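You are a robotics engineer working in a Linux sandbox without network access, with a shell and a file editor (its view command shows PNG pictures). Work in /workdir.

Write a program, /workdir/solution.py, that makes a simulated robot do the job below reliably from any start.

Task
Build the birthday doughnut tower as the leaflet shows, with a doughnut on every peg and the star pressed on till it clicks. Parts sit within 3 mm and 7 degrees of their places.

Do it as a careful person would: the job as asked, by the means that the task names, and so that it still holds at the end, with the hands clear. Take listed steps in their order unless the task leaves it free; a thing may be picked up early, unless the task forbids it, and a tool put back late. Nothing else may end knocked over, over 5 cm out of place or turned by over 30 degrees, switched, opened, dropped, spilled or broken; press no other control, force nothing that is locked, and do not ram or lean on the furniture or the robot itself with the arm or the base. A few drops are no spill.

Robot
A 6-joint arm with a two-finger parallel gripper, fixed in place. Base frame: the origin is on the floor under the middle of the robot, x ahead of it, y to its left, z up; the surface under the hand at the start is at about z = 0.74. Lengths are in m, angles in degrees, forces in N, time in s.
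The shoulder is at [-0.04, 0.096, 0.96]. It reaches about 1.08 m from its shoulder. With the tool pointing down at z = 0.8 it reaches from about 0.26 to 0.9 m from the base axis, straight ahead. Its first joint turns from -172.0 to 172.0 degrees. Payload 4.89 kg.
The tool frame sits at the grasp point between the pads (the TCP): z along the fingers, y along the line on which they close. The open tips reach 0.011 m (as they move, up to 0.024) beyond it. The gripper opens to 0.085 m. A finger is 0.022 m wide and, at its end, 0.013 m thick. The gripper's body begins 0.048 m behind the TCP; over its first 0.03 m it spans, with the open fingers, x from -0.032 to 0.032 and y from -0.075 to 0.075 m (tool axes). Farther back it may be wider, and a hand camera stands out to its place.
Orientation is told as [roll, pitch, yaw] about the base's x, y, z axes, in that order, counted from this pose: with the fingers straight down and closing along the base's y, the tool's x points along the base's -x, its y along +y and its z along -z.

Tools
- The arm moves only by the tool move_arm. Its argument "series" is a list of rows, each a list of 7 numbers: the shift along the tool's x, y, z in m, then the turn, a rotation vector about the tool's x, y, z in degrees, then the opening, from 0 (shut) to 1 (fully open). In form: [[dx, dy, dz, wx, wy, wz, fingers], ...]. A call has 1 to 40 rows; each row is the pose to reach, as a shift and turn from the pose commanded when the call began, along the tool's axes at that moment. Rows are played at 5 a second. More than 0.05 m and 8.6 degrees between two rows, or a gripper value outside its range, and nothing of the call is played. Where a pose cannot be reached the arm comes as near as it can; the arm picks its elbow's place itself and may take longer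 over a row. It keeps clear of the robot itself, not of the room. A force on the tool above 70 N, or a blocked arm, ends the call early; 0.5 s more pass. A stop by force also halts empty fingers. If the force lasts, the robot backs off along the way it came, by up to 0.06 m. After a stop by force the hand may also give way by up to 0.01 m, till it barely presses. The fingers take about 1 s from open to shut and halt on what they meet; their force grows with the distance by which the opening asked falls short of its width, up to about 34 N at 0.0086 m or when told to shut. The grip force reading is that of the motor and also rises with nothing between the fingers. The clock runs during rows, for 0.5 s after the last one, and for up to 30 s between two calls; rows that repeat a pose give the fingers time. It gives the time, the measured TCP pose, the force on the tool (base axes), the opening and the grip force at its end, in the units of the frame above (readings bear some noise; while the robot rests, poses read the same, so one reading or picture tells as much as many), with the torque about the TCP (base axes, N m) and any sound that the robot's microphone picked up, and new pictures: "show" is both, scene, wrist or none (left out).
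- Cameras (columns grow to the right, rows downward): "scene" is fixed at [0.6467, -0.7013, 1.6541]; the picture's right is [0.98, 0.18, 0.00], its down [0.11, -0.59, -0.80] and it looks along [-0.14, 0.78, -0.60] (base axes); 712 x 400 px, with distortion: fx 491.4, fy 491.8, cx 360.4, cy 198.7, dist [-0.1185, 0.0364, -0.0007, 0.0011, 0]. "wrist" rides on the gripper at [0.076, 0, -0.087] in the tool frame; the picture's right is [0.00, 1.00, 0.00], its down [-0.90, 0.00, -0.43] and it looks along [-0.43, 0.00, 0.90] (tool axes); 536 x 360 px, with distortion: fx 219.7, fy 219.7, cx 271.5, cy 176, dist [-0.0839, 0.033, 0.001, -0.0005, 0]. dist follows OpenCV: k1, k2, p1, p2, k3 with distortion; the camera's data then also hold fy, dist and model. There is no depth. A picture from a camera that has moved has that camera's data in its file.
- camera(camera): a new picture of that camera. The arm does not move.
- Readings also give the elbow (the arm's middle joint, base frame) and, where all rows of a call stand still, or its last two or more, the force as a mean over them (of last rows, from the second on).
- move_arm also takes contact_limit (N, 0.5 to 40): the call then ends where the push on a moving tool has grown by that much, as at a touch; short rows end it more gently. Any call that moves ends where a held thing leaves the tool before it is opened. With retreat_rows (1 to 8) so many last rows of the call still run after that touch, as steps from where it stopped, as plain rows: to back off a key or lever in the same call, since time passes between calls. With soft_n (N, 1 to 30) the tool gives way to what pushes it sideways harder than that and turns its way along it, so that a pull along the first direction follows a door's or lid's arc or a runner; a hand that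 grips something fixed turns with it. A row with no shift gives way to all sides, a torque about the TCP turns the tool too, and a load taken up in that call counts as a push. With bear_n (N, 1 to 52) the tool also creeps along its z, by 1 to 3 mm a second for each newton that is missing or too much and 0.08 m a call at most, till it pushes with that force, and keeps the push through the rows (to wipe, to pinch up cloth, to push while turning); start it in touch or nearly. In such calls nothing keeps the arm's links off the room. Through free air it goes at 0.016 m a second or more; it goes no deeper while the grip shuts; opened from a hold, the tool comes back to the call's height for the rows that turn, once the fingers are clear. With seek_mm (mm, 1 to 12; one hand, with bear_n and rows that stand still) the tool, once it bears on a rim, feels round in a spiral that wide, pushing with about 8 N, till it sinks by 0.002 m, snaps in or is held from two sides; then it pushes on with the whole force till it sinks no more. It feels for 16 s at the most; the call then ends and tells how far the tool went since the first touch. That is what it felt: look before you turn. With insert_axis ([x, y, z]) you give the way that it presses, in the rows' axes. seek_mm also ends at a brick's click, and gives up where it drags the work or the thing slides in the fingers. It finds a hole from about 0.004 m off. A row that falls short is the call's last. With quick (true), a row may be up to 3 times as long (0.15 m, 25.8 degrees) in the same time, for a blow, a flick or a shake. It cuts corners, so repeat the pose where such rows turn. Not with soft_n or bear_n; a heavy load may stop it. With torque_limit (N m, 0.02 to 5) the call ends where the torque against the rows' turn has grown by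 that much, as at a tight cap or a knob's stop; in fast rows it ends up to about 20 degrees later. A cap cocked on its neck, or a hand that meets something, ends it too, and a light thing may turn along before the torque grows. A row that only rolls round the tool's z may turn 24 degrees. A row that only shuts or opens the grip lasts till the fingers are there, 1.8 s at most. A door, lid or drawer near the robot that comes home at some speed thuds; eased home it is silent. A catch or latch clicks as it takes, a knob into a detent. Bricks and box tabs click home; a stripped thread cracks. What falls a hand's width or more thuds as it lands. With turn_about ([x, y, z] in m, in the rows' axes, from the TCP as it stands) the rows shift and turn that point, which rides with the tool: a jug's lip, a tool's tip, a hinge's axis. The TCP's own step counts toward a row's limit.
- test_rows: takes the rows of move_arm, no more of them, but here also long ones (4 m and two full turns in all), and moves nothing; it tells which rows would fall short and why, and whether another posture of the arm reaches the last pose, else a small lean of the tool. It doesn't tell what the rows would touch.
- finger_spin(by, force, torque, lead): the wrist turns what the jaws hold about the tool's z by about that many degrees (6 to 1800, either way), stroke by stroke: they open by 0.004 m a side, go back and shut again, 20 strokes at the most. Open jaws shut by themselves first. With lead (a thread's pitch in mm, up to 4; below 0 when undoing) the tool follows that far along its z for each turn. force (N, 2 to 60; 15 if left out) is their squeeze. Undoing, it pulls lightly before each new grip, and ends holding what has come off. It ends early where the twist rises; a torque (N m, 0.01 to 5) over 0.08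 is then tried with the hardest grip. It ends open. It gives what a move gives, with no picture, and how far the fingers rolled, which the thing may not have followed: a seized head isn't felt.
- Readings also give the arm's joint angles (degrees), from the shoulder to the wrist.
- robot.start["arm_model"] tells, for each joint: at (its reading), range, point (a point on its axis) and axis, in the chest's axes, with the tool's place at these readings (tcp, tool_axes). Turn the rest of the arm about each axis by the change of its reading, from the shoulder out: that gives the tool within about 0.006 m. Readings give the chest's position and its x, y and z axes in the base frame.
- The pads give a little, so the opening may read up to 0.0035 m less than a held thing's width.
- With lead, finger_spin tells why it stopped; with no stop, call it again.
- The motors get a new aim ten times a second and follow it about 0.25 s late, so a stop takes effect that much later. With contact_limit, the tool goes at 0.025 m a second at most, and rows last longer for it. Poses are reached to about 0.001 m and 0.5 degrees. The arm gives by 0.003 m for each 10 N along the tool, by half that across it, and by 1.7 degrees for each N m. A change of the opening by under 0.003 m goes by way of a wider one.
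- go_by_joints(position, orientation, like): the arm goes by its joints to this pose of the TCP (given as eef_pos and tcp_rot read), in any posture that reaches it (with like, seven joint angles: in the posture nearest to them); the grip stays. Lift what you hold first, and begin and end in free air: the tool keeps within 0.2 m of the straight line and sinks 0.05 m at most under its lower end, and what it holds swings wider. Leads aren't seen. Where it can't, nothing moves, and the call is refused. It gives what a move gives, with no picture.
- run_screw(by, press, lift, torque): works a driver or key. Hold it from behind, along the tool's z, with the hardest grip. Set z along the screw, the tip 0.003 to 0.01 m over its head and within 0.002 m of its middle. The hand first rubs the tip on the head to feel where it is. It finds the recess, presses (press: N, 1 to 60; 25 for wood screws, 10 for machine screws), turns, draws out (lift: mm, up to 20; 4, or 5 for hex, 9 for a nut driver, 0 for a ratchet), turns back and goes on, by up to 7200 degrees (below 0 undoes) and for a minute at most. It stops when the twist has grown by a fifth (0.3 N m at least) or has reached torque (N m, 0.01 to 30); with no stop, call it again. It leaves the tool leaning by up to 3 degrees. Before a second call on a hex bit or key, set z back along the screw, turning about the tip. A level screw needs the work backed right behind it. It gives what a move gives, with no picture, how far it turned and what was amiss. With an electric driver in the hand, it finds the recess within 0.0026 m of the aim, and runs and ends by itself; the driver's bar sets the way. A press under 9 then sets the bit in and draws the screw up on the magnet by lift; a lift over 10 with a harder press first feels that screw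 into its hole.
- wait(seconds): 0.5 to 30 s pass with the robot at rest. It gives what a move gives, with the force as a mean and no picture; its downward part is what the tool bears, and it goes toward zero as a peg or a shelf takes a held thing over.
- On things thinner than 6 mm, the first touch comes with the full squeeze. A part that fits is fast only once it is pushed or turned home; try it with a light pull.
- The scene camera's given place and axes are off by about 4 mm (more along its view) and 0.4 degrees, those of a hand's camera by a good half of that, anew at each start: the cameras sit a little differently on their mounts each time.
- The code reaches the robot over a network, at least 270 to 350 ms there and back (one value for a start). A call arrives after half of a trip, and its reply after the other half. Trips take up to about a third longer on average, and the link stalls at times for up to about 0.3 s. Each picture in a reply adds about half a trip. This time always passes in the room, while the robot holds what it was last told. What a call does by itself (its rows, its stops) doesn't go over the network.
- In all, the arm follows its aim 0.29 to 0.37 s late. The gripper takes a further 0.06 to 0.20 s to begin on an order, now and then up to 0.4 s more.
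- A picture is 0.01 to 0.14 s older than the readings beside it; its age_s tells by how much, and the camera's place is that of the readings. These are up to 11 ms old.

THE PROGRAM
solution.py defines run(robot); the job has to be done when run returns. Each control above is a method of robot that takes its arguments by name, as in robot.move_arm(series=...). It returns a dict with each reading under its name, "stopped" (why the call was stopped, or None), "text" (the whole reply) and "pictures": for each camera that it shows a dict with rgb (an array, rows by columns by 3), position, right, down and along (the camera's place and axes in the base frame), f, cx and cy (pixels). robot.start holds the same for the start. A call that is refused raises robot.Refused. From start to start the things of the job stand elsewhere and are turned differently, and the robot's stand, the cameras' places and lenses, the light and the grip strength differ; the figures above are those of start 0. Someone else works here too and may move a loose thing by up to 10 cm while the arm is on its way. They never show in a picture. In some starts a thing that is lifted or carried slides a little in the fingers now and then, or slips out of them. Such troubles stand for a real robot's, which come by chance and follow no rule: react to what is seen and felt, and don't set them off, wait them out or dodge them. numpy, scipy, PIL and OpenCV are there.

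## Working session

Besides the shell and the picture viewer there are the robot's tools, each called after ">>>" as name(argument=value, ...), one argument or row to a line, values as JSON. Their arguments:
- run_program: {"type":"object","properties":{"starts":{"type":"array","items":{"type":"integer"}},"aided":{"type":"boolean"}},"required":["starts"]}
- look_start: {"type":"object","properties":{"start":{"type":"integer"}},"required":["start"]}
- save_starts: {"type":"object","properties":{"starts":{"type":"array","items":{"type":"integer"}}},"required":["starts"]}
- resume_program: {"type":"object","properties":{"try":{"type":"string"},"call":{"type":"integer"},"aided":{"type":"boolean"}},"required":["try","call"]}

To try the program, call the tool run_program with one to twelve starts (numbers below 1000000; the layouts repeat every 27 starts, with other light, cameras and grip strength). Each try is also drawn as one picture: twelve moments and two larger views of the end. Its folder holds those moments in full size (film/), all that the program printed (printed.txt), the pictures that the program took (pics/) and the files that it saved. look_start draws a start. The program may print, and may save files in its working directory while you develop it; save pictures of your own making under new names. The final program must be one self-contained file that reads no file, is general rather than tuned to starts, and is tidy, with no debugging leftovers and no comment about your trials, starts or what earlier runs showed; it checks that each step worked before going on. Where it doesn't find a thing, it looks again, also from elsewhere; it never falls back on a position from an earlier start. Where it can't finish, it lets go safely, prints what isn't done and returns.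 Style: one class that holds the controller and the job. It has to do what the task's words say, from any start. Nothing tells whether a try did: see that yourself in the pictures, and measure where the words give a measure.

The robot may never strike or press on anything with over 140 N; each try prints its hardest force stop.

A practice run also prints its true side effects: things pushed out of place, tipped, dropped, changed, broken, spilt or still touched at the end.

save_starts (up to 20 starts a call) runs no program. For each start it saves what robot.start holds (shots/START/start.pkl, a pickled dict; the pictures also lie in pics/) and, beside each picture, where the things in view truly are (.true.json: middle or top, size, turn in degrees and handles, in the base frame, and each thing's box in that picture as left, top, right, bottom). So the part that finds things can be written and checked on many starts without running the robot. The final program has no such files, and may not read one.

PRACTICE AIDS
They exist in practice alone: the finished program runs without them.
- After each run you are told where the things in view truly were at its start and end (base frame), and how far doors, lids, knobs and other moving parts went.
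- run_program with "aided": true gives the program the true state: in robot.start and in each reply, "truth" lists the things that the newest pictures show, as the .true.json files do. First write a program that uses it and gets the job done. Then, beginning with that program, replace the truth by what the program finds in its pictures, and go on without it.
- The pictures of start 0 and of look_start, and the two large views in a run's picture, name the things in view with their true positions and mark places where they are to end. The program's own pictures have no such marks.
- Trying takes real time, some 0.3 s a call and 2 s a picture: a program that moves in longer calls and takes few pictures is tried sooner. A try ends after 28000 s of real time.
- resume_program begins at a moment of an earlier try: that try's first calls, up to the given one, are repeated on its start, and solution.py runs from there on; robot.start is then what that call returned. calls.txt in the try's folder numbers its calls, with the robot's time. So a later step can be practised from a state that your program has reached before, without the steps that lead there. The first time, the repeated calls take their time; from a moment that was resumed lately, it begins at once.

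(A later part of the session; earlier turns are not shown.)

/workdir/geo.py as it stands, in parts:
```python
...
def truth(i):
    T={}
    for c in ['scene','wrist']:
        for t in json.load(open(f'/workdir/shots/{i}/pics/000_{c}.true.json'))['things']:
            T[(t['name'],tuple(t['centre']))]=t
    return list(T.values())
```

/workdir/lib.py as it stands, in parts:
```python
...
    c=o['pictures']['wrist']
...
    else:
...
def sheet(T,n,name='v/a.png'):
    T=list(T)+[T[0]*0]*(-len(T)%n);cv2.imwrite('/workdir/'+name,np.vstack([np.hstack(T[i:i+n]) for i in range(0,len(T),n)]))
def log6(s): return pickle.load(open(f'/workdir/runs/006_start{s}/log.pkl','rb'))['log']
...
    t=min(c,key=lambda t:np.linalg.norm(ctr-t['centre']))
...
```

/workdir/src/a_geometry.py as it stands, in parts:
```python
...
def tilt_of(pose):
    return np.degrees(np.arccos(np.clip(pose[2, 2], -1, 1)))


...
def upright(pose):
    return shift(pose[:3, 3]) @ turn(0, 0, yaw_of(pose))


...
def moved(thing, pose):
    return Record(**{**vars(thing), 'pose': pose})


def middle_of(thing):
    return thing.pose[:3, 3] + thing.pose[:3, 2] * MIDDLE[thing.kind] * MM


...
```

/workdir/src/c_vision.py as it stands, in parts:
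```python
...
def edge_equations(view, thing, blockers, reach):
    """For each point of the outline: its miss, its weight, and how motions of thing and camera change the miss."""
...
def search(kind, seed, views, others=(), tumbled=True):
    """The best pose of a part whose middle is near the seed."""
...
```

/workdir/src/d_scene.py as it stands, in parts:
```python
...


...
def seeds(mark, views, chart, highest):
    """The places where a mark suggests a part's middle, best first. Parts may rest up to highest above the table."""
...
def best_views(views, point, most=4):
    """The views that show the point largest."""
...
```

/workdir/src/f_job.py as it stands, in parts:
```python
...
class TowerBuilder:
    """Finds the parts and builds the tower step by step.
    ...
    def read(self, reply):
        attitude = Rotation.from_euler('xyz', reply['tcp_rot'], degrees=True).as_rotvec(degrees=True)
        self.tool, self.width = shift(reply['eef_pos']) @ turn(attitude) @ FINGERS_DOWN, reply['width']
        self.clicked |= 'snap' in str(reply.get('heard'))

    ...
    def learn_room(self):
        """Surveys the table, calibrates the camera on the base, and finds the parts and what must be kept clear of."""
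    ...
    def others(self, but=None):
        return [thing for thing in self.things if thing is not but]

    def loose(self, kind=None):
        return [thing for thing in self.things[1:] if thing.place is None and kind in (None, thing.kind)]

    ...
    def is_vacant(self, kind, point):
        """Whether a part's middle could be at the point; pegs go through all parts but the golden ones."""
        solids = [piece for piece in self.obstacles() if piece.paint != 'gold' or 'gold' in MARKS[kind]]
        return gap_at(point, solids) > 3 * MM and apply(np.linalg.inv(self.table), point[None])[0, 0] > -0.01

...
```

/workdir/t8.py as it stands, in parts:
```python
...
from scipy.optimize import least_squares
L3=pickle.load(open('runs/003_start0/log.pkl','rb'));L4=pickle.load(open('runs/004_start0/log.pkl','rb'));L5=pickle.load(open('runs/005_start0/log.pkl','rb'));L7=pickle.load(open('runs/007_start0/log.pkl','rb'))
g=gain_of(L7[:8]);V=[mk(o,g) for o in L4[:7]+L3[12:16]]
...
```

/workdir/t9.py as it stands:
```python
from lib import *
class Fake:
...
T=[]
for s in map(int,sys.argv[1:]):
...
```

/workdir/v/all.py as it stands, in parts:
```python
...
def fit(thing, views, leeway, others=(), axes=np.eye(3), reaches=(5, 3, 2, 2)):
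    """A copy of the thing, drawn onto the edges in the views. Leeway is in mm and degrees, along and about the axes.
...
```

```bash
        best, solids = None, self.obstacles(but=thing)
        for index, pose in enumerate(poses):
            tools = pose @ spins(thing.kind) @ grasp.pose
            costs, widths = rate_holds(tools, moved(thing, pose), grasp.width, openings, solids, self.ground)
            costs = np.max([np.roll(costs, -k) for k in range(sweep // SYMMETRY[thing.kind] + 1)], 0)
            spin = costs.argmin()
            if costs[spin] < (best.cost if best else np.inf):
                best = Record(cost=costs[spin], tool=tools[spin], opening=widths[spin], index=index,
                              spin=spins(thing.kind)[spin])
        return best

    def plan(self, thing, goals, sweep=0):
        """The best grasp that serves both to pick the part and to put it at one of the goals, or None."""
        best, bound = None, np.inf
        for grasp in grasps(thing.kind):
            if grasp.cost > bound:
                break
            pick = self.best_hold(thing, [thing.pose], grasp, PICK_OPENINGS)
            if pick and (not best or grasp.cost + pick.cost + 0.7 * best.put.cost < best.cost):
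                put = self.best_hold(thing, goals, grasp, RELEASE_OPENINGS, sweep)
                if put and (not best or grasp.cost + pick.cost + put.cost < best.cost):
                    best = Record(grasp=grasp, pick=pick, put=put, cost=grasp.cost + pick.cost + put.cost)
                    bound = grasp.cost + 0.6 * (pick.cost + put.cost)
        return best

    def resting_places(self, thing, tilt):
        """Poses on free, flat patches of the table; a tilted part points its top at the robot."""
        size = np.linalg.norm(corners_of(thing) - middle_of(thing), axis=1).max()
        spots = apply(self.table, block(np.arange(0.05 + size, 0.45, 0.02), np.arange(-1, 1, 0.02), (0,)))
        heights = self.ground(spots[:, None] + [heading(a) * size * s for a in range(0, 360, 20) for s in (0.3, 0.65, 1)])
        space = gaps(np.c_[spots + 0.025 * UP, np.full(len(spots), size)][:, None], self.obstacles(but=thing)).min(1)
        cost = (np.linalg.norm(spots - middle_of(thing), axis=1) / 2 - 6 * space + 30 * np.ptp(heights, axis=1)
                + abs(np.linalg.norm((spots - SHOULDER)[:, :2], axis=1) - 0.6))
        cost[space < 0.012], poses = np.inf, []
        while len(poses) < 4 and np.isfinite(cost.min()):
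            spot, floor = spots[cost.argmin()], heights[cost.argmin()].max()
            cost[np.linalg.norm(spots - spot, axis=1) < 0.06] = np.inf
            bearing = np.degrees(np.arctan2(*outward_at(spot)[1::-1]))
            pose = shift(spot) @ turn(0, 0, bearing - 90) @ turn(tilt, 0, 0) @ shift(0, 0, -MIDDLE[thing.kind] * MM)
            poses.append(shift(0, 0, floor - corners_of(moved(thing, pose))[:, 2].min()) @ pose)
        return poses

    # ------------------------------------------------------------ handling

    def pick(self, thing, plan):
        """Takes the part, checking it just before and after."""
        tool, grasp = plan.pick.tool, plan.grasp
        self.travel(backed_off(tool, STAND_OFF), plan.pick.opening)
        self.trouble_at, thing.sure = middle_of(thing), False
        seen = fit(thing, [self.look()], (4, 4, 1, 1, 1, 3), self.others(thing))
        if seen.score < PASS_SCORE or np.linalg.norm(middle_of(seen) - middle_of(thing)) > 4 * MM:
            raise RuntimeError(f'the {thing.kind} is not where it was')
        tool = shift(middle_of(seen) - middle_of(thing)) @ tool
        self.slide(backed_off(tool, 0.06))
        if self.slide(tool, 5 * MM, touch=4):
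            if distance_between(self.tool, tool) > 3 * MM:
                raise RuntimeError(f'the fingers met something on the way to the {thing.kind}')
            self.rise(1.5 * MM)
        self.play([self.command], grasp.width - 6 * MM if thing.kind in DOUGHNUTS else 0)
        if not -3.5 * MM < self.width - grasp.width < 2.5 * MM:
            self.play([self.command], plan.pick.opening)
            raise RuntimeError(f'the fingers did not get the {thing.kind}')
        self.things, self.held = self.others(thing), moved(thing, np.linalg.inv(grasp.pose))
        self.held.width, self.held.solids = self.width, SOLIDS[thing.kind]
        on_peg = gaps(carried(thing.pose[None], part_balls(thing)), solids_of([self.tower()])).min() < 0
        self.rise(0.025 + on_peg * ENTRY[thing.kind] * MM, 8 * MM)
        self.check_grip(self.look())

    def check_grip(self, view):
        """Measures how the part sits in the fingers; it can only slide and pivot between the pads."""
        held = self.in_hand(view)[0]
        spin = 4 if held.kind == 'middle plate' else 0.3
        seen = fit(held, [view], (3, 0.3, 3, 0.3, 4, spin), axes=view.tool[:3, :3], reaches=(9, 5, 3, 2))
        if seen.score < 0.55:
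            seen = max(seen, find_in_hand(held, view), key=lambda one: one.score)
        if seen.score > 0.3:
            self.held.pose = np.linalg.inv(view.tool) @ seen.pose

    def carry(self, goals, height, sweep=0):
        """Brings the held part over the best of the goals, and gives the way to put it there with a view from above."""
        for _ in range(4):
            before = self.held.pose
            put = self.best_hold(self.held, goals, Record(pose=np.linalg.inv(before), width=self.width),
                                 RELEASE_OPENINGS, sweep)
            if put is None:
                break
            hover = shift(0, 0, height) @ put.tool
            if distance_between(hover, self.command) < 0.012 and np.linalg.norm(rotvec_of(hover.T @ self.command)) < 15:
                self.slide(hover)
            else:
                self.travel(hover)
            put.view = self.look()
            self.check_grip(put.view)
            slip = np.linalg.inv(before) @ self.held.pose
            if np.linalg.norm(slip[:3, 3]) < 3 * MM and np.linalg.norm(rotvec_of(slip)) < 4:
                return put
        raise RuntimeError(f'the {self.held.kind} cannot be put down as it is held')

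    def lower(self, goal, touch):
        """Lets the held part down at the goal till it touches, and tells how far above the goal it is."""
        self.slide(shift(0, 0, -4 * MM) @ goal @ np.linalg.inv(self.held.pose), 3 * MM, touch)
        return (self.tool @ self.held.pose - goal)[2, 3]

    def hold_over(self, goal, height):
        self.slide(shift(0, 0, height) @ goal @ np.linalg.inv(self.held.pose), 5 * MM)

    def let_go(self, opening, pose):
        """Opens, backs off, and gives the part's record."""
        thing, self.held = moved(self.held, pose), None
        self.things.append(thing)
        self.play([self.command], opening)
        self.slide(backed_off(self.command, 0.02), 7 * MM)
        self.slide(backed_off(self.command, STAND_OFF - 0.02), 0.02)
        return thing

    def set_down(self, goals):
        """Puts the held part on the table."""
        put = self.carry(goals, 0.03)
        goal = goals[put.index] @ put.spin
        self.hold_over(goal, 0.015)
        self.lower(shift(0, 0, -8 * MM) @ goal, 3)
        self.let_go(put.opening, self.tool @ self.held.pose)

    def feel_for_square(self, goal):
        """Turns the top plate step by step till its hidden socket drops over the pillar, then centres it there."""
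        missed = False
        for angle in range(0, 106, 5):
            if self.lower(goal @ turn(0, 0, angle), 3) > 4 * MM:
                missed = True
                self.rise(3 * MM)
                self.hold_over(goal @ turn(0, 0, angle + 5), (self.command @ self.held.pose - goal)[2, 3])
            elif missed:
                self.hold_over(goal @ turn(0, 0, angle + 5), 1.5 * MM)
                return goal @ turn(0, 0, angle + 5)
            else:
                self.hold_over(goal @ turn(0, 0, angle), 0.018)
                self.hold_over(goal @ turn(0, 0, angle + 5), 0.018)
        return None

    def seat(self, goal):
        """Lets the held part down over its peg and presses it home; tells whether it got there."""
        kind = self.held.kind
        if kind == 'top plate':
            goal = self.feel_for_square(goal)
            if goal is None:
                return False
        self.clicked = False
        height = self.lower(goal, 3)
        if kind not in DOUGHNUTS or 4 * MM < height < ENTRY[kind] * MM - 3 * MM:
            height = self.lower(goal, 15 if kind not in DOUGHNUTS else 6)
        if kind == 'star' and not self.clicked and height < 7 * MM:
            height = self.lower(shift(0, 0, -4 * MM) @ goal, 28)
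        return self.clicked if kind == 'star' else height < 4 * MM

    def install(self):
        """Puts the held part in its place on the tower."""
        kind = self.held.kind
        for aside in ((0, 0), (0, 0), (2, 0), (-1, 1.7), (-1, -1.7), (0, 0)):
            places = self.open_places(kind)
            goals = [self.place_pose(kind, place) for place in places]
            height = (ENTRY[kind] + 10) * MM - (goals[0] - self.place_pose(kind, 0))[2, 3]
            put = self.carry(goals, height, 105 * (kind == 'top plate'))
            if not self.check_tower(put.view):
                before = self.things[0].pose
                self.locate_tower()
                if self.things[0].pose is not before:
                    continue
                put = self.carry(goals, height, 105 * (kind == 'top plate'))
            goal = shift(*np.multiply(aside, MM), 0) @ goals[put.index] @ put.spin
            self.hold_over(goal, height - 5 * MM)
            if self.seat(goal):
                thing = self.let_go(put.opening, goals[put.index] @ put.spin)
                thing.place = places[put.index]
                if not self.confirm(thing, [self.look()], 3.5 * MM):
                    raise RuntimeError(f'the {kind} does not seem to sit in its place')
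                return
            print(f'The {kind} did not go down; trying again.')
            self.rise((goal - self.command @ self.held.pose)[2, 3] + height, 6 * MM)
            self.locate_tower()
        raise RuntimeError(f'the {kind} would not go into its place')

    def advance(self, kind):
        """Does the next thing that brings a part of this kind closer to its place."""
        loose = sorted(self.loose(kind), key=lambda thing: np.linalg.norm(middle_of(thing) - SHOULDER))
        if not loose:
            return self.hunt(kind)
        places = self.open_places(kind)
        for thing in loose:
            if not thing.sure:
                self.inspect(middle_of(thing), highest=max(corners_of(thing)[:, 2].min() - TABLE_Z, 0.012))
                return
            thing.place = next((place for place in places if self.sits_at(thing, place, 2.2 * MM)), None)
            if thing.place is not None:
                return
            plan = self.plan(thing, [self.place_pose(kind, place) for place in places], 105 * (kind == 'top plate'))
            if plan:
                self.pick(thing, plan)
                return self.install()
        for tilt, thing in product((0, LYING.get(kind, 0)), loose):
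            rests = self.resting_places(thing, tilt)
            plan = self.plan(thing, rests)
            if plan:
                self.pick(thing, plan)
                return self.set_down(rests)
        for thing in loose:
            thing.sure = False
        raise RuntimeError(f'no way to grasp the {kind} was found')

    def free_hand(self):
        """Leaves the hand empty and clear of everything."""
        if self.held:
            self.rise(0.02)
            try:
                self.set_down(self.resting_places(self.held, 0) + self.resting_places(self.held, LYING.get(self.held.kind, 0)))
            except RuntimeError:
                if self.held:
                    self.slide(shift(0, 0, TABLE_Z - self.command[2, 3]) @ self.command, 5 * MM, touch=3)
                    self.let_go(self.width + 9 * MM, self.tool @ self.held.pose)
        elif clearance(self.command[None], self.balls(), self.obstacles())[0] < 0.03:
            self.slide(raised(self.command, 0.07), 0.015)

    def do_step(self, kind):
        """Does one step of the leaflet, through whatever setbacks."""
        checks = 0
        for _ in range(3 * len(STEPS[kind][1]) + 16):
            try:
                self.free_hand()
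                if self.open_places(kind):
                    self.advance(kind)
                else:
                    checks += 1
                    if self.check_step(kind, 2.2 * MM if checks < 3 else 3 * MM):
                        return
            except (RuntimeError, self.robot.Refused) as setback:
                print(f'Setback: {setback}.')
        raise RuntimeError(f'the step with the {kind} could not be finished')

    def build(self):
        undone = list(STEPS)
        try:
            self.learn_room()
            while undone:
                self.do_step(undone[0])
                undone.pop(0)
            print('The tower is built, and the star has clicked.')
        except (RuntimeError, self.robot.Refused) as setback:
            print(f'Stopped, as {setback}. Not done: {", ".join(undone)}.')
        finally:
            self.free_hand()
            self.slide(raised(self.command, 0.08), 0.02)


def run(robot):
    TowerBuilder(robot).build()
EOF
python - <<'EOF'
import re
p='/workdir/src/a_geometry.py';s=open(p).read()
s=s.replace("score=0.0, points=0, sure=False, home=False)","score=0.0, sure=False, doubted=False, place=None)")
s=s.replace('''def heading(angle):''','''def distance_between(pose, other):
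    return np.linalg.norm((pose - other)[:3, 3])


def heading(angle):''')
open(p,'w').write(s)
p='/workdir/src/b_hand.py';s=open(p).read()
s=s.replace("CAMERA_LEAN = 25.5\n","CAMERA_LEAN = 25.5\nSTAND_OFF = 0.085\n")
s=s.replace("(24, 18, 0, 7, 0.8)],","(12, 70, 0, 12, 0.6), (24, 18, 0, 7, 0.8)],").replace("(24, 21, 0, 6, 0.4)],","(24, 21, 0, 6, 0.4), (12, 37, 0, 5, 1.2)],")
s=s.replace("width=width * MM, bite=bite * MM,\n                                    cost","width=width * MM, cost")
open(p,'w').write(s)
p='/workdir/src/c_vision.py';s=open(p).read()
s=s.replace('''def project(view, points):''','''def make_view(shot, gain, mount, tool, opening):
    lens = np.array([[shot['f'], 0, shot['cx']], [0, shot.get('fy', shot['f']), shot['cy']], [0, 0, 1]])
    ideal = np.array([[shot['f'], 0, shot['cx']], [0, shot['f'], shot['cy']], [0, 0, 1]])
    source = cv2.initUndistortRectifyMap(lens, np.array(shot.get('dist', [0.0] * 5)), None, ideal,
                                         shot['rgb'].shape[1::-1], cv2.CV_32FC2)[0]
    rgb = cv2.remap(shot['rgb'].astype(np.float32), source, None, cv2.INTER_CUBIC).clip(0, 255) * gain
    axes = Rotation.from_matrix(np.transpose([shot['right'], shot['down'], shot['along']]))
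    given = shift(shot['position']) @ turn(axes.as_rotvec(degrees=True))
    view = Record(rgb=rgb, given=given, pose=given @ mount, focal=shot['f'], centre=ideal[:2, 2], tool=tool,
                  clear=np.pad(np.ones(np.subtract(rgb.shape[:2], 10), np.float32), 5), tints={}, layers={})
    mask_out(view, [apply(tool, corners) for corners in finger_corners(round(opening / MM))])
    return view


def mask_out(view, point_sets):
    for points in point_sets:
        corners = silhouette(view, points).corners.round().astype(np.int32)
        cv2.fillConvexPoly(view.clear, corners, 0)
        cv2.polylines(view.clear, [corners], True, 0, 4)


def white_balance(views):
    """The gains that make the table's grey neutral, at a fixed brightness."""
    pixels = np.vstack([view.rgb[:200:4, ::4].reshape(-1, 3) for view in views])
    low, high = np.percentile(pixels.mean(1), (40, 90))
    pixels = pixels[(pixels.mean(1) > low) & (pixels.mean(1) < high)]
    return np.float32(170 / np.median(pixels.mean(1)) / np.median(pixels / pixels.mean(1, keepdims=True), axis=0))


def project(view, points):''')
s=s.replace("    thing.score, thing.points = support.sum() / max(len(support), 15), len(support)\n","    thing.score = support.sum() / max(len(support), 15)\n")
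a=s.index("def search(")
s=s[:a]+'''def settle(thing, views, others=(), leeway=5):
    """The thing fitted with all freedoms; it stays level unless the views speak against that."""
    best = fit(thing, views, np.multiply((1, 1, 1, 2, 2, 2), leeway), others)
    if tilt_of(best.pose) < 20:
        level = fit(moved(best, upright(best.pose)), views, np.multiply((1, 1, 1, 0, 0, 2), leeway), others)
        if tilt_of(best.pose) < 3 or level.score > best.score - 0.04:
            best = level
    if thing.kind in DOUGHNUTS:
        best.score *= ramp(icing_match(best, views), 0.1, 0.45)
    best.score *= ramp(corners_of(best)[:, 2].min() - TABLE_Z, -0.012, -0.004)
    return best


def search(kind, seed, views, others=(), tumbled=True):
    """The best pose of a part whose middle is near the seed."""
    across = np.arange(-15, 16, 3) * MM
    offsets, trials = block(across, across, np.arange(-8, 9, 4) * MM), []
    for rotation in resting_turns(kind, tumbled):
        thing = make_thing(kind, shift(seed) @ rotation @ shift(0, 0, -MIDDLE[kind] * MM))
        thing.pose[2, 3] += max(0, TABLE_Z + 8 * MM - corners_of(thing)[:, 2].min())
        trials.append(best_offset(thing, offsets, views))
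    trials.sort(key=lambda trial: -trial.score)
    best = max((fit(trial, views, (5, 5, 5, 10, 10, 10), others) for trial in trials[:5]), key=lambda one: one.score)
    if kind in DOUGHNUTS and tumbled:
        flipped = moved(best, best.pose @ shift(0, 0, 23 * MM) @ turn(180, 0, 0))
        if icing_match(flipped, views) > icing_match(best, views) + 0.2:
            best = flipped
    return settle(best, views, others)


def find_in_hand(held, view):
    """The best pose of a part that has slid or pivoted between the pads."""
    axes, steps = view.tool[:3, :3], np.arange(-18, 19, 2) * MM
    trials = [best_offset(nudged(held, np.array([0, 0, 0, 0, pitch, 0]), axes), block(steps, (0,), steps) @ axes.T, [view])
              for pitch in range(-48, 49, 8)]
    trials.sort(key=lambda trial: -trial.score)
    return max((fit(trial, [view], (3, 0.3, 3, 0.3, 6, 1), axes=axes) for trial in trials[:4]), key=lambda one: one.score)


def find_again(tower, views):
    """The best pose of a tower that was pushed along the table."""
    def spun(thing, angles, steps):
        offsets = block(steps * MM, steps * MM, (0,))
        trials = [best_offset(moved(thing, thing.pose @ turn(0, 0, angle)), offsets, views) for angle in angles]
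        return sorted(trials, key=lambda trial: -trial.score)

    rough = spun(tower, range(-24, 25, 8), np.arange(-120, 121, 4))[0]
    trials = [fit(trial, views, (5, 5, 0, 0, 0, 3)) for trial in spun(rough, range(-90, 90, 3), np.arange(-6, 7, 3))[:6]]
    return max(trials, key=lambda one: one.score - abs(wrap(yaw_of(one.pose) - yaw_of(tower.pose))) / 3000)
'''
open(p,'w').write(s)
p='/workdir/src/d_scene.py';s=open(p).read()
s=s.replace('''def make_chart(centre, half_width, cell):
    size = int(2 * half_width / cell)
    return Record(origin=np.asarray(centre[:2]) - half_width, cell=cell, size=size)''','''def make_chart(centre, reach, cell):
    return Record(centre=centre, reach=reach, origin=centre[:2] - reach, cell=cell, size=int(2 * reach / cell))''')
s=s.replace('''def straight_edges(''','''def find_base(views, chart):
    trials = [search('base', seed, best_views(views, seed), tumbled=False)
              for seed in seeds('base', views, make_chart(chart.centre, chart.reach, 3 * MM), 0)[:3]]
    return max((trial for trial in trials if trial.score > 0.3), key=lambda trial: trial.score, default=None)


def square_up(base, views, table):
    """The base turned so that its axes are those of its square stud, with x nearest to the table's length."""
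    eighths = [fit(moved(base, base.pose @ turn(0, 0, angle)), views, (0, 0, 0, 0, 0, 0)) for angle in (0, 45)]
    yaw = yaw_of(max(eighths, key=lambda one: one.score).pose)
    return moved(base, shift(base.pose[:3, 3]) @ turn(0, 0, yaw_of(table) + 90 + wrap(yaw - yaw_of(table), 90)))


def straight_edges(''')
s=s.replace('"""The standing leaflet as a solid that also takes in the room behind it, or None."""','"""The standing leaflet as a solid that also takes in the room behind it, in a list that may be empty."""')
s=s.replace("    if len(best) < 12:\n        return None","    if len(best) < 12:\n        return []")
s=s.replace("return solid(np.vstack([face, face[1::2] * [1, 1, 0] + UP * TABLE_Z]))","return [solid(np.vstack([face, face[1::2] * [1, 1, 0] + UP * TABLE_Z]))]")
s=s.replace('''def regions(''','''def walls(table, left):
    """The wall on the left, the one behind the table, and the room under the ceiling that a shelf may take."""
    return [solid(apply(table, block(*spans))) for spans in (((-0.3, 1), (left - 0.01, left + 0.3), (0, 1)),
                                                            ((0.68, 1), (-2, 2), (0, 1)), ((0.48, 1), (-2, 2), (0.61, 1)))]


def regions(''')
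open(p,'w').write(s)
p='/workdir/src/f_job.py';s=open(p).read()
s=s.replace("mask_out(view, self.in_hand(view))","mask_out(view, [piece.points for piece in solids_of(self.in_hand(view))])")
open(p,'w').write(s)
EOF
cat > lib.py <<'EOF'
import glob,pickle,time,sys,json,os
exec(compile(''.join(open(f).read() for f in sorted(glob.glob('/workdir/src/[a-f]_*.py'))),'/workdir/v/all.py','exec'))
open('/workdir/v/all.py','w').write(''.join(open(f).read() for f in sorted(glob.glob('/workdir/src/[a-f]_*.py'))))
from geo import truth
np.set_printoptions(precision=2,suppress=True,linewidth=160)
def toolpose(o):
    H=shift(o['eef_pos']); H[:3,:3]=Rotation.from_euler('xyz',o['tcp_rot'],degrees=True).as_matrix(); return H@FINGERS_DOWN
def mk(o,gain=np.ones(3,np.float32),mount=np.eye(4)):
    c=o['pictures']['wrist']
    if 'eef_pos' in o: T=toolpose(o)
    else:
        P=shift(c['position']);P[:3,:3]=np.array([c['right'],c['down'],c['along']]).T
        T=P@np.linalg.inv(shift(CAMERA_AT)@turn(0,-25.5,0)@turn(0,0,90))
    return make_view(c,gain,mount,T,o.get('width',.085))
def draw(v,things,size=None,at=None,z=3,others=()):
    im=cv2.resize((v.rgb*(.75+.25*v.clear[...,None])).clip(0,255).astype(np.uint8)[...,::-1],None,fx=z,fy=z,interpolation=cv2.INTER_CUBIC)
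    for t in things:
        for p,(P,N) in outline(v,t,silhouettes(v,others)).items():
            for q in project(v,P): cv2.circle(im,tuple(((q+.5)*z-.5).round().astype(int)),1,(0,255,0),-1)
    if size:
        c=(project(v,middle_of(things[0]) if at is None else at)+.5)*z
        im=cv2.getRectSubPix(im,(size,size),tuple(map(float,c)))
    return im
def sheet(T,n,name='v/a.png'):
    T=list(T)+[T[0]*0]*(-len(T)%n);cv2.imwrite('/workdir/'+name,np.vstack([np.hstack(T[i:i+n]) for i in range(0,len(T),n)]))
def log6(s): return pickle.load(open(f'/workdir/runs/006_start{s}/log.pkl','rb'))['log']
NAME={'round tower base':'base','star topper':'star'}
def kind_of(t): return NAME.get(t['name'],t['name'].replace(' doughnut',''))
def cmp(f,T):
    c=[t for t in T if kind_of(t)==f.kind]
    if not c: return None
    h=np.vstack([p.points for p in SOLIDS[f.kind]])[:,2].max()
    ctr=f.pose[:3,3]+f.pose[:3,2]*h/2
    t=min(c,key=lambda t:np.linalg.norm(ctr-t['centre']))
    return (ctr-t['centre'])*1000,tilt_of(f.pose),t['tilt'],wrap(yaw_of(f.pose)-t['yaw'],90)
def chartpic(b,views):
    ch=b.chart;im=blend(ch,.748,views,lambda v:v.rgb,8).clip(0,255).astype(np.uint8)[...,::-1].copy()
    im[b.relief>.01]=(0,200,200)
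    px=lambda P:((P[:,:2]-ch.origin)/ch.cell).round().astype(np.int32)
    for s in b.room[:-1]: cv2.polylines(im,[cv2.convexHull(px(s.points))],True,(255,0,0),1)
    for t in b.things:
        cv2.polylines(im,[cv2.convexHull(px(corners_of(t)))],True,(0,255,0) if t.score>.55 else (0,0,255),1)
    cv2.polylines(im,[px(apply(b.table,np.array([[0,-1.,0],[0,1,0]])))],False,(0,0,255),1)
    M=cv2.getRotationMatrix2D((360,360),-45,1);return cv2.warpAffine(im,M,(720,720))[220:620][::-1]
EOF
cat > t9.py <<'EOF'
from lib import *
class Fake:
    Refused=KeyError
    def __init__(s,L): s.start=L[0]
T=[]
for s in map(int,sys.argv[1:]):
    L=log6(s);b=TowerBuilder(Fake(L));allv=[]
    def get(idx):
        V=[mk(L[i],b.gain,b.mount) for i in idx];allv.extend(V);return V
    b.rise=lambda h:0;b.survey=lambda:get(range(8));b.look_at=lambda *a:get(range(8,12))
    t0=time.time();b.learn_room();print('==',s,round(time.time()-t0,1),'s lacking',{k:b.lacking(k) for k in STEPS if b.lacking(k)})
    for k in DOUGHNUTS:
        E=[cmp(t,truth(s)) for t in b.loose(k)];E=np.array([e[0] for e in E if e and np.linalg.norm(e[0])<30]).reshape(-1,3)
        print(' ',k,np.array([t.score for t in b.loose(k)]),[round(tilt_of(t.pose)) for t in b.loose(k)],abs(E).max(0) if len(E) else '')
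    for t in b.things:
        if t.kind not in DOUGHNUTS:
            e=cmp(t,truth(s));print(' ',t.kind,'%.2f'%t.score,*((e[0],np.array(e[1:])) if e else ()))
    T.append(chartpic(b,allv[:8]))
sheet(T,2,'v/a%s.png'%sys.argv[1])
EOF
(python t9.py 1 5 8 11 > v/o1.txt 2>&1 &  python t9.py 13 18 20 24 > v/o2.txt 2>&1; wait); cat v/o1.txt v/o2.txt
```

```text
== 1 25.9 s lacking {'star': 1}
  chocolate [0.86 0.84 0.82 0.81 0.8  0.79 0.78 0.76] [14, 15, 16, 13, 0, 0, 12, 0] [1.45 4.34 4.17]
  pink [0.9  0.85 0.79 0.77] [0, 0, 0, 0] [1.22 1.   0.96]
  white [0.9  0.89] [0, 4] 
  base 0.79 [0.45 0.49 0.06] [ 0.    0.   -0.07]
  middle plate 0.76 [ 0.9   0.56 -0.18] [ 0.    0.   -0.11]
  top plate 0.91 [ 0.38 -0.04  1.37] [ 0.   0.  12.7]
  long pillar 0.78 [0.35 0.37 0.19] [0.   0.   0.49]
  short pillar 0.68 [ 0.06  0.62 -0.04] [89.33 90.    3.4 ]
== 5 31.6 s lacking {}
  chocolate [0.86 0.84 0.82 0.8  0.75 0.74 0.71 0.71] [0, 14, 12, 0, 0, 0, 0, 0] [2.   1.68 1.72]
  pink [0.89 0.8  0.8  0.78] [0, 0, 0, 0] [1.86 0.2  1.8 ]
  white [0.95 0.94] [0, 0] 
  base 0.80 [ 0.29 -0.22  0.05] [ 0.    0.   -0.08]
  middle plate 0.73 [ 0.96 -0.15 -0.41] [ 0.    0.   -0.07]
  top plate 0.95 [ 0.78 -0.72  0.4 ] [  0.     0.   -31.33]
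  star 0.81
  long pillar 0.61 [ 2.02 -0.71 -0.99] [0.   0.   8.31]
  short pillar 0.45 [3.04 3.68 4.5 ] [  0.     0.   -26.07]
== 8 26.0 s lacking {}
  chocolate [0.8  0.78 0.78 0.77 0.75 0.74 0.71 0.59] [14, 0, 0, 0, 0, 0, 0, 16] [1.5  1.64 4.01]
  pink [0.85 0.81 0.79 0.76] [0, 0, 0, 0] [0.59 0.88 1.63]
  white [0.94 0.85] [8, 0] 
  base 0.75 [ 1.06 -0.47 -0.22] [0.   0.   0.18]
  middle plate 0.63 [ 2.62 -0.6   3.19] [0.   0.   0.15]
  top plate 0.93 [ 1.35 -0.1   1.12] [ 0.    0.   25.29]
  long pillar 0.90 [ 0.7  -0.32  0.86] [0.   0.   0.98]
  star 0.82
  short pillar 0.69 [ 0.95 -0.43  0.86] [0.   0.   0.76]
== 11 22.7 s lacking {}
  chocolate [0.78 0.75 0.74 0.74 0.73 0.71 0.7  0.69] [15, 0, 14, 12, 15, 0, 0, 0] [2.65 4.9  3.27]
  pink [0.81 0.81 0.8  0.79] [0, 0, 0, 0] [1.33 2.08 1.44]
  white [0.93 0.93] [0, 0] 
  base 0.79 [ 0.54 -0.53 -0.02] [ 0.   0.  -0.1]
  middle plate 0.75 [ 1.89 -1.24  1.68] [0.   0.   0.22]
  top plate 0.95 [ 2.09 -0.94  0.09] [ 25.43  24.   -34.51]
  long pillar 0.91 [ 2.6  -0.26 -0.96] [0.   0.   5.57]
  short pillar 0.85 [ 2.96 -1.4  -0.83] [94.6  90.   -9.67]
  star 0.76
== 13 28.8 s lacking {}
  chocolate [0.78 0.75 0.75 0.74 0.74 0.71 0.71 0.67] [0, 0, 12, 0, 0, 0, 0, 0] [2.22 3.46 2.3 ]
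  pink [0.84 0.83 0.8  0.77] [0, 0, 0, 0] [2.27 1.54 2.65]
  white [0.94 0.92] [0, 0] 
  base 0.73 [ 1.06  0.69 -0.06] [ 0.    0.   -0.28]
  middle plate 0.86 [0.85 0.05 1.71] [ 0.    0.   -0.14]
  top plate 0.94 [ 1.01 -0.79  1.  ] [25.81 25.   41.13]
  long pillar 0.88 [1.6  0.25 0.13] [ 90.4  90.  -22. ]
  short pillar 0.72 [ 0.53 -0.01  1.8 ] [ 0.    0.   -1.38]
  star 0.50
Traceback (most recent call last):
  File "/workdir/t9.py", line 11, in <module>
    t0=time.time();b.learn_room();print('==',s,round(time.time()-t0,1),'s lacking',{k:b.lacking(k) for k in STEPS if b.lacking(k)})
                   ~~~~~~~~~~~~^^
  File "/workdir/v/all.py", line 1048, in learn_room
    base = find_base(views, self.chart)
  File "/workdir/v/all.py", line 654, in find_base
    trials = [search('base', seed, best_views(views, seed), tumbled=False)
              ~~~~~~^^^^^^^^^^^^^^^^^^^^^^^^^^^^^^^^^^^^^^^^^^^^^^^^^^^^^^
  File "/workdir/v/all.py", line 534, in search
    best = max((fit(trial, views, (5, 5, 5, 10, 10, 10), others) for trial in trials[:5]), key=lambda one: one.score)
  File "/workdir/v/all.py", line 534, in <genexpr>
    best = max((fit(trial, views, (5, 5, 5, 10, 10, 10), others) for trial in trials[:5]), key=lambda one: one.score)
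                ~~~^^^^^^^^^^^^^^^^^^^^^^^^^^^^^^^^^^^^^^^^^^^^^
  File "/workdir/v/all.py", line 460, in fit
    equations = np.vstack([edge_equations(view, thing, hiding, reach) for view, hiding in zip(views, blockers)])
ValueError: need at least one array to concatenate
```

```bash
cd /workdir; python - <<'EOF'
p='/workdir/src/c_vision.py';s=open(p).read()
s=s.replace("        equations = np.vstack([edge_equations(view, thing, hiding, reach) for view, hiding in zip(views, blockers)])\n","        equations = np.vstack([np.empty((0, 14)),\n                               *[edge_equations(view, thing, hiding, reach) for view, hiding in zip(views, blockers)]])\n")
open(p,'w').write(s)
EOF
OMP_NUM_THREADS=1 python t9.py 18 20 24
```

```text
== 18 26.1 s lacking {}
  chocolate [0.91 0.8  0.8  0.78 0.78 0.75 0.74 0.74] [14, 13, 12, 0, 0, 0, 12, 0] [ 7.81 14.26 15.54]
  pink [0.82 0.8  0.79 0.79] [0, 0, 0, 0] [0.35 1.81 1.9 ]
  white [0.93 0.91] [0, 0] 
  base 0.86 [-0.18  1.48  0.34] [0.   0.   0.18]
  middle plate 0.94 [0.53 1.17 1.8 ] [ 6.87  6.   -0.21]
  top plate 0.95 [1.12 0.53 1.26] [16.94 14.   18.98]
  long pillar 0.80 [-0.72  0.97  1.18] [ 0.    0.   -0.04]
  short pillar 0.82 [-0.39  0.53  1.99] [0.   0.   1.63]
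  star 0.62
== 20 24.3 s lacking {}
  chocolate [0.83 0.83 0.83 0.81 0.8  0.78 0.77 0.72] [15, 0, 13, 0, 15, 0, 0, 0] [1.65 5.26 3.36]
  pink [0.87 0.83 0.8  0.8 ] [0, 0, 0, 0] [1.1  0.59 1.9 ]
  white [0.96 0.91] [14, 10] 
  base 0.77 [-0.3   0.62  0.26] [0.   0.   0.47]
  middle plate 0.64 [-0.22  0.36 -0.09] [ 0.    0.   -0.46]
  top plate 0.95 [-0.61  0.05  1.93] [  0.    0.  -16.9]
  star 0.75
  short pillar 0.62 [-0.54  0.21  0.7 ] [ 90.65  90.   -30.93]
  long pillar 0.43 [-0.55 -0.07 13.25] [ 0.    0.   -1.08]
== 24 21.3 s lacking {}
  chocolate [0.85 0.8  0.79 0.77 0.77 0.76 0.74 0.74] [14, 14, 15, 16, 0, 0, 0, 0] [1.01 2.81 4.19]
  pink [0.83 0.82 0.81 0.8 ] [0, 0, 0, 0] [0.42 1.14 0.93]
  white [0.95 0.91] [0, 0] 
  base 0.80 [-0.52 -0.78 -0.2 ] [ 0.    0.   -0.03]
  middle plate 0.73 [-0.65 -1.34 -0.  ] [ 0.    0.   -0.38]
  top plate 0.94 [-0.07 -0.24  1.13] [ 0.    0.   14.04]
  long pillar 0.82 [ 0.03 -0.95 -0.12] [79.73 81.    1.51]
  star 0.75
  short pillar 0.71 [-0.46 -0.59  1.34] [0.   0.   0.05]
```

View /workdir/v/a1.png

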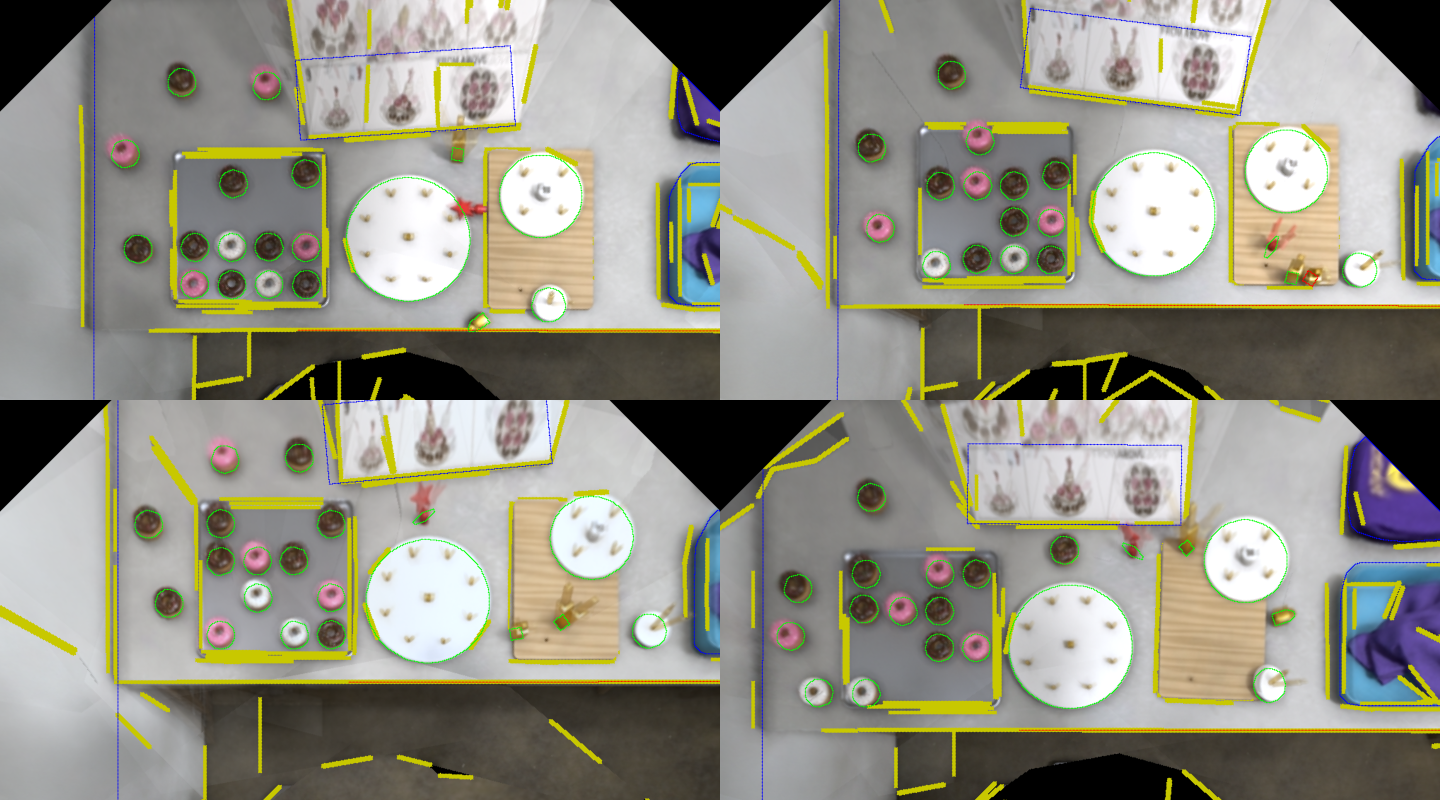

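```bash
cd /workdir; cat > t10.py <<'EOF'
from lib import *
class Fake:
    Refused=KeyError
    def __init__(s,L): s.start=L[0]
def prep(s):
    fn=f'/workdir/v/b{s}.pkl'
    L=log6(s);b=TowerBuilder(Fake(L))
    if os.path.exists(fn): b.__dict__.update(pickle.load(open(fn,'rb')))
    else:
        get=lambda idx:[mk(L[i],b.gain,b.mount) for i in idx]
        b.rise=lambda h:0;b.survey=lambda:get(range(8));b.look_at=lambda *a:get(range(8,12))
        b.learn_room();del b.rise,b.survey,b.look_at
        pickle.dump({k:v for k,v in b.__dict__.items() if k!='robot'},open(fn,'wb'))
    return b,[mk(o,b.gain,b.mount) for o in L]
if __name__=='__main__':
    b,V=prep(1);T=[]
    for t in b.loose('chocolate')[:3]:
        vs=best_views(V[:12],middle_of(t));l=fit(moved(t,upright(t.pose)),vs,(5,5,5,0,0,0),b.others(t));print(t.score,l.score,cmp(l,truth(1)))
        for v in vs[:3]: T+=[draw(v,[t],240,z=5),draw(v,[l],240,z=5)]
    st=[t for t in truth(1) if 'star' in t['name']];print(st)
    p=np.array([.5,.3,.76]) if not st else np.array(st[0]['centre'])
    sd=seeds('red',V[:12],make_chart(b.chart.centre,.72,.003),.012);print(sd[:4],[b.is_vacant('star',x) for x in sd[:4]])
    vs=best_views(V[:12],sd[0]);f=search('star',sd[0],vs,b.things);print(f.score,tilt_of(f.pose),middle_of(f))
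    for v in vs: T.append(draw(v,[f],240,z=4))
    sheet(T,6)
EOF
python t10.py
```

```text
0.8607401080212033 0.7838349970149042 (array([ 0.37,  1.63, -0.31]), np.float64(0.0), 0, np.float64(-8.961368400814337))
0.835428339884196 0.749851695536217 (array([ 0.58,  0.77, -0.16]), np.float64(0.0), 0, np.float64(11.481612128241792))
0.8162486338081518 0.6325057897481204 (array([-0.1 , -2.54,  1.56]), np.float64(0.0), 0, np.float64(-39.90900889149785))
[]
[array([0.63, 0.35, 0.75])] [np.False_]
0.792564825547214 78.094223133079 [0.63 0.34 0.76]
```

View /workdir/v/a.png

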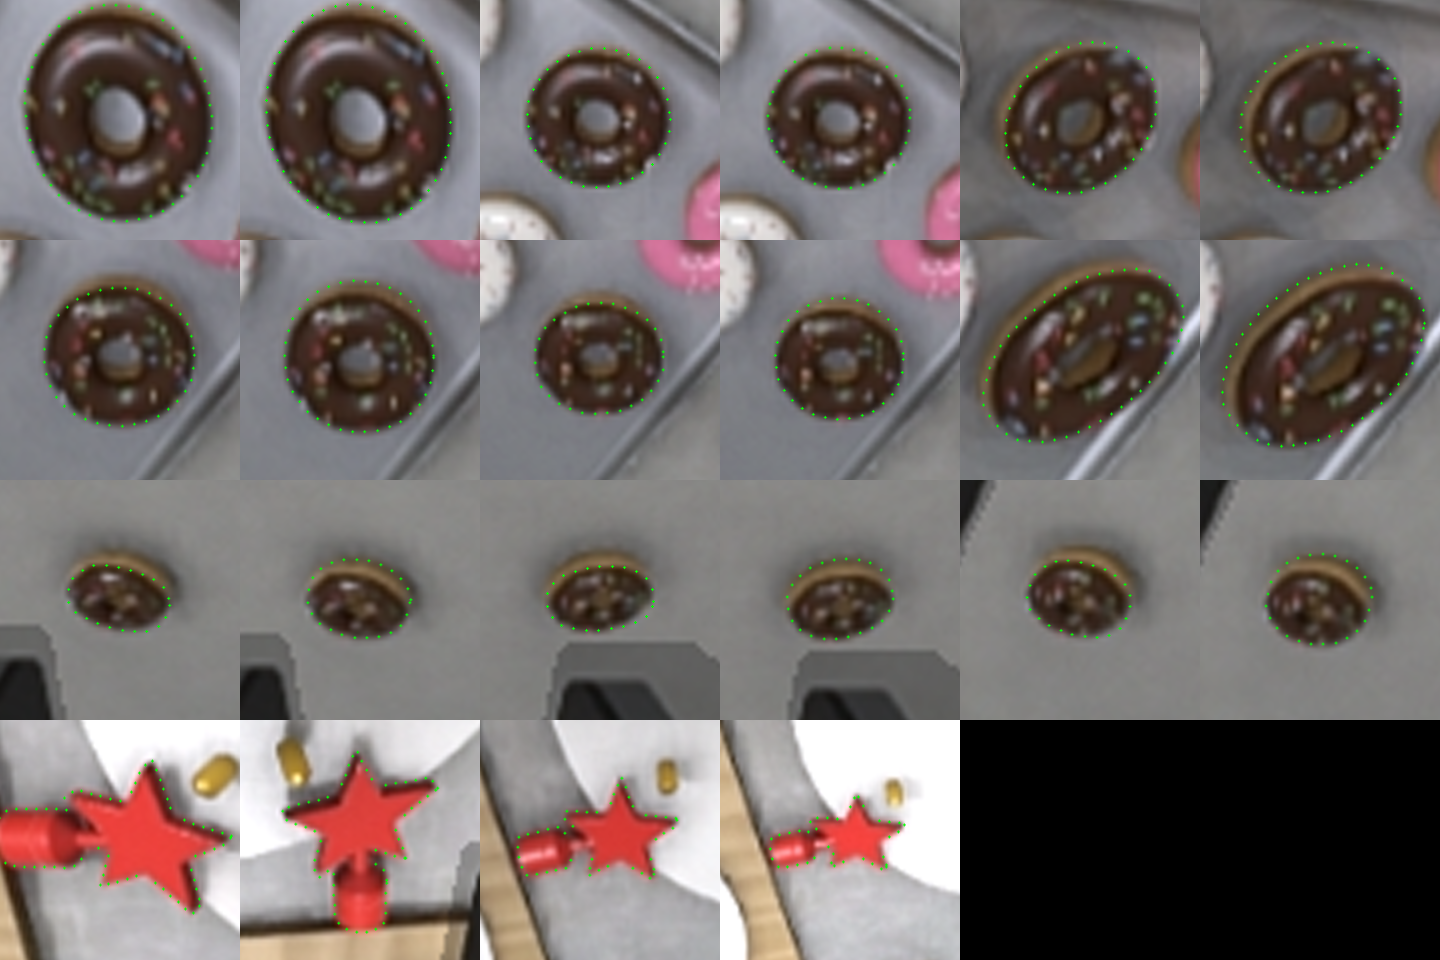

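```bash
cd /workdir; cat > t11.py <<'EOF'
from lib import *
L=pickle.load(open('runs/007_start0/log.pkl','rb'));print(len(L))
T=[cv2.resize(o['pictures']['wrist']['rgb'][...,::-1],None,fx=.5,fy=.5,interpolation=cv2.INTER_AREA) for o in L]
for i,t in enumerate(T): cv2.putText(t,str(i),(5,20),0,.7,(0,255,0),2)
sheet(T,6)
EOF
python t11.py; cat runs/007_start0/printed.txt | head -5; ls runs; cat shots/0/pics/000_wrist.true.json | head -50
```

```text
37
1  [360.9 507.  960. ] 1.6 e [ 0.6 -1.1  0.1] [0. 0. 0.] F [-0.2, -0.7, 0.8] T [-0.04, 0.0, -0.01] 0.0852 0.0  
2  [562.6 484.4 960. ] 3.8 e [2.4 0.  0.9] [ 0.  -0.1 -0.1] F [0.7, 0.5, 0.2] T [0.0, -0.02, 0.02] 0.0505 0.1  
3 pre [562.6 484.4 845. ] 5.6 e [0.1 0.3 0.3] [ 0.  -0.1 -0.1] F [-0.3, 0.9, -0.4] T [0.01, 0.03, -0.02] 0.0505 0.1  
4 at [562.6 484.4 785. ] 7.6 e [0. 0. 0.] [ 0.  -0.1 -0.1] F [-0.8, 0.2, -0.4] T [-0.03, -0.01, 0.02] 0.0505 0.0  
5 shut [562.6 484.4 785. ] 9.5 e [0.  0.  0.2] [ 0.1 -0.1 -0.1] F [0.04, -0.12, 0.17] T [0.02, 0.0, 0.01] 0.0237 33.8  
003_start0
004_start0
005_start0
006_start1
006_start11
006_start13
006_start18
006_start20
006_start24
006_start5
006_start8
007_start0
009_start0
009_start108
009_start27
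009_start54
009_start81
{"time_s": 0.0, "things": [{"name": "round tower base", "centre": [0.402, 0.399, 0.758], "size": [0.248, 0.248, 0.036], "yaw": 50.0, "tilt": 0, "foot_top_z": [0.74, 0.776], "box": [148, 69, 279, 199]}, {"name": "long pillar", "centre": [0.563, 0.484, 0.783], "size": [0.024, 0.024, 0.087], "yaw": -82.0, "tilt": 0, "foot_top_z": [0.74, 0.827], "box": [253, 205, 267, 237]}, {"name": "middle plate", "centre": [0.667, 0.309, 0.762], "size": [0.166, 0.166, 0.026], "yaw": -145.0, "tilt": 0, "foot_top_z": [0.749, 0.775], "box": [180, 219, 224, 272]}, {"name": "short pillar", "centre": [0.524, 0.519, 0.761], "size": [0.024, 0.024, 0.043], "yaw": 168.0, "tilt": 0, "foot_top_z": [0.74, 0.783], "box": [270, 189, 284, 207]}, {"name": "top plate", "centre": [0.656, 0.058, 0.779], "size": [0.068, 0.068, 0.079], "yaw": -118.0, "tilt": 0, "foot_top_z": [0.74, 0.819], "box": [67, 232, 105, 265]}, {"name": "chocolate doughnut", "centre": [-0.013, 0.821, 0.751], "size": [0.056, 0.056, 0.023], "yaw": 104.0, "tilt": 0, "foot_top_z": [0.74, 0.763]}, {"name": "chocolate doughnut", "centre": [0.194, 0.602, 0.755], "size": [0.056, 0.056, 0.023], "yaw": 93.0, "tilt": 0, "foot_top_z": [0.744, 0.767], "box": [314, -10, 353, 33]}, {"name": "chocolate doughnut", "centre": [0.356, 0.893, 0.751], "size": [0.056, 0.056, 0.023], "yaw": 59.0, "tilt": 0, "foot_top_z": [0.74, 0.763], "box": [458, 104, 495, 135]}, {"name": "chocolate doughnut", "centre": [0.351, 0.654, 0.755], "size": [0.056, 0.056, 0.023], "yaw": -150.0, "tilt": 0, "foot_top_z": [0.744, 0.767], "box": [337, 99, 369, 131]}, {"name": "chocolate doughnut", "centre": [0.32, 0.808, 0.751], "size": [0.056, 0.056, 0.023], "yaw": -118.0, "tilt": 0, "foot_top_z": [0.74, 0.763], "box": [421, 82, 457, 116]}, {"name": "chocolate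 doughnut", "centre": [0.258, 0.934, 0.751], "size": [0.056, 0.056, 0.023], "yaw": -56.0, "tilt": 0, "foot_top_z": [0.74, 0.763], "box": [503, 37, 557, 78]}, {"name": "chocolate doughnut", "centre": [0.09, 0.706, 0.755], "size": [0.056, 0.056, 0.023], "yaw": -13.0, "tilt": 0, "foot_top_z": [0.744, 0.767]}, {"name": "chocolate doughnut", "centre": [0.247, 0.654, 0.755], "size": [0.056, 0.056, 0.023], "yaw": -55.0, "tilt": 0, "foot_top_z": [0.744, 0.767], "box": [344, 29, 381, 69]}, {"name": "pink doughnut", "centre": [0.037, 0.654, 0.755], "size": [0.056, 0.056, 0.023], "yaw": 135.0, "tilt": 0, "foot_top_z": [0.744, 0.767]}, {"name": "pink doughnut", "centre": [0.247, 0.549, 0.755], "size": [0.056, 0.056, 0.023], "yaw": 146.0, "tilt": 0, "foot_top_z": [0.744, 0.767], "box": [280, 28, 315, 68]}, {"name": "pink doughnut", "centre": [0.194, 0.706, 0.755], "size": [0.056, 0.056, 0.023], "yaw": -108.0, "tilt": 0, "foot_top_z": [0.744, 0.767], "box": [380, -9, 422, 35]}]}
```

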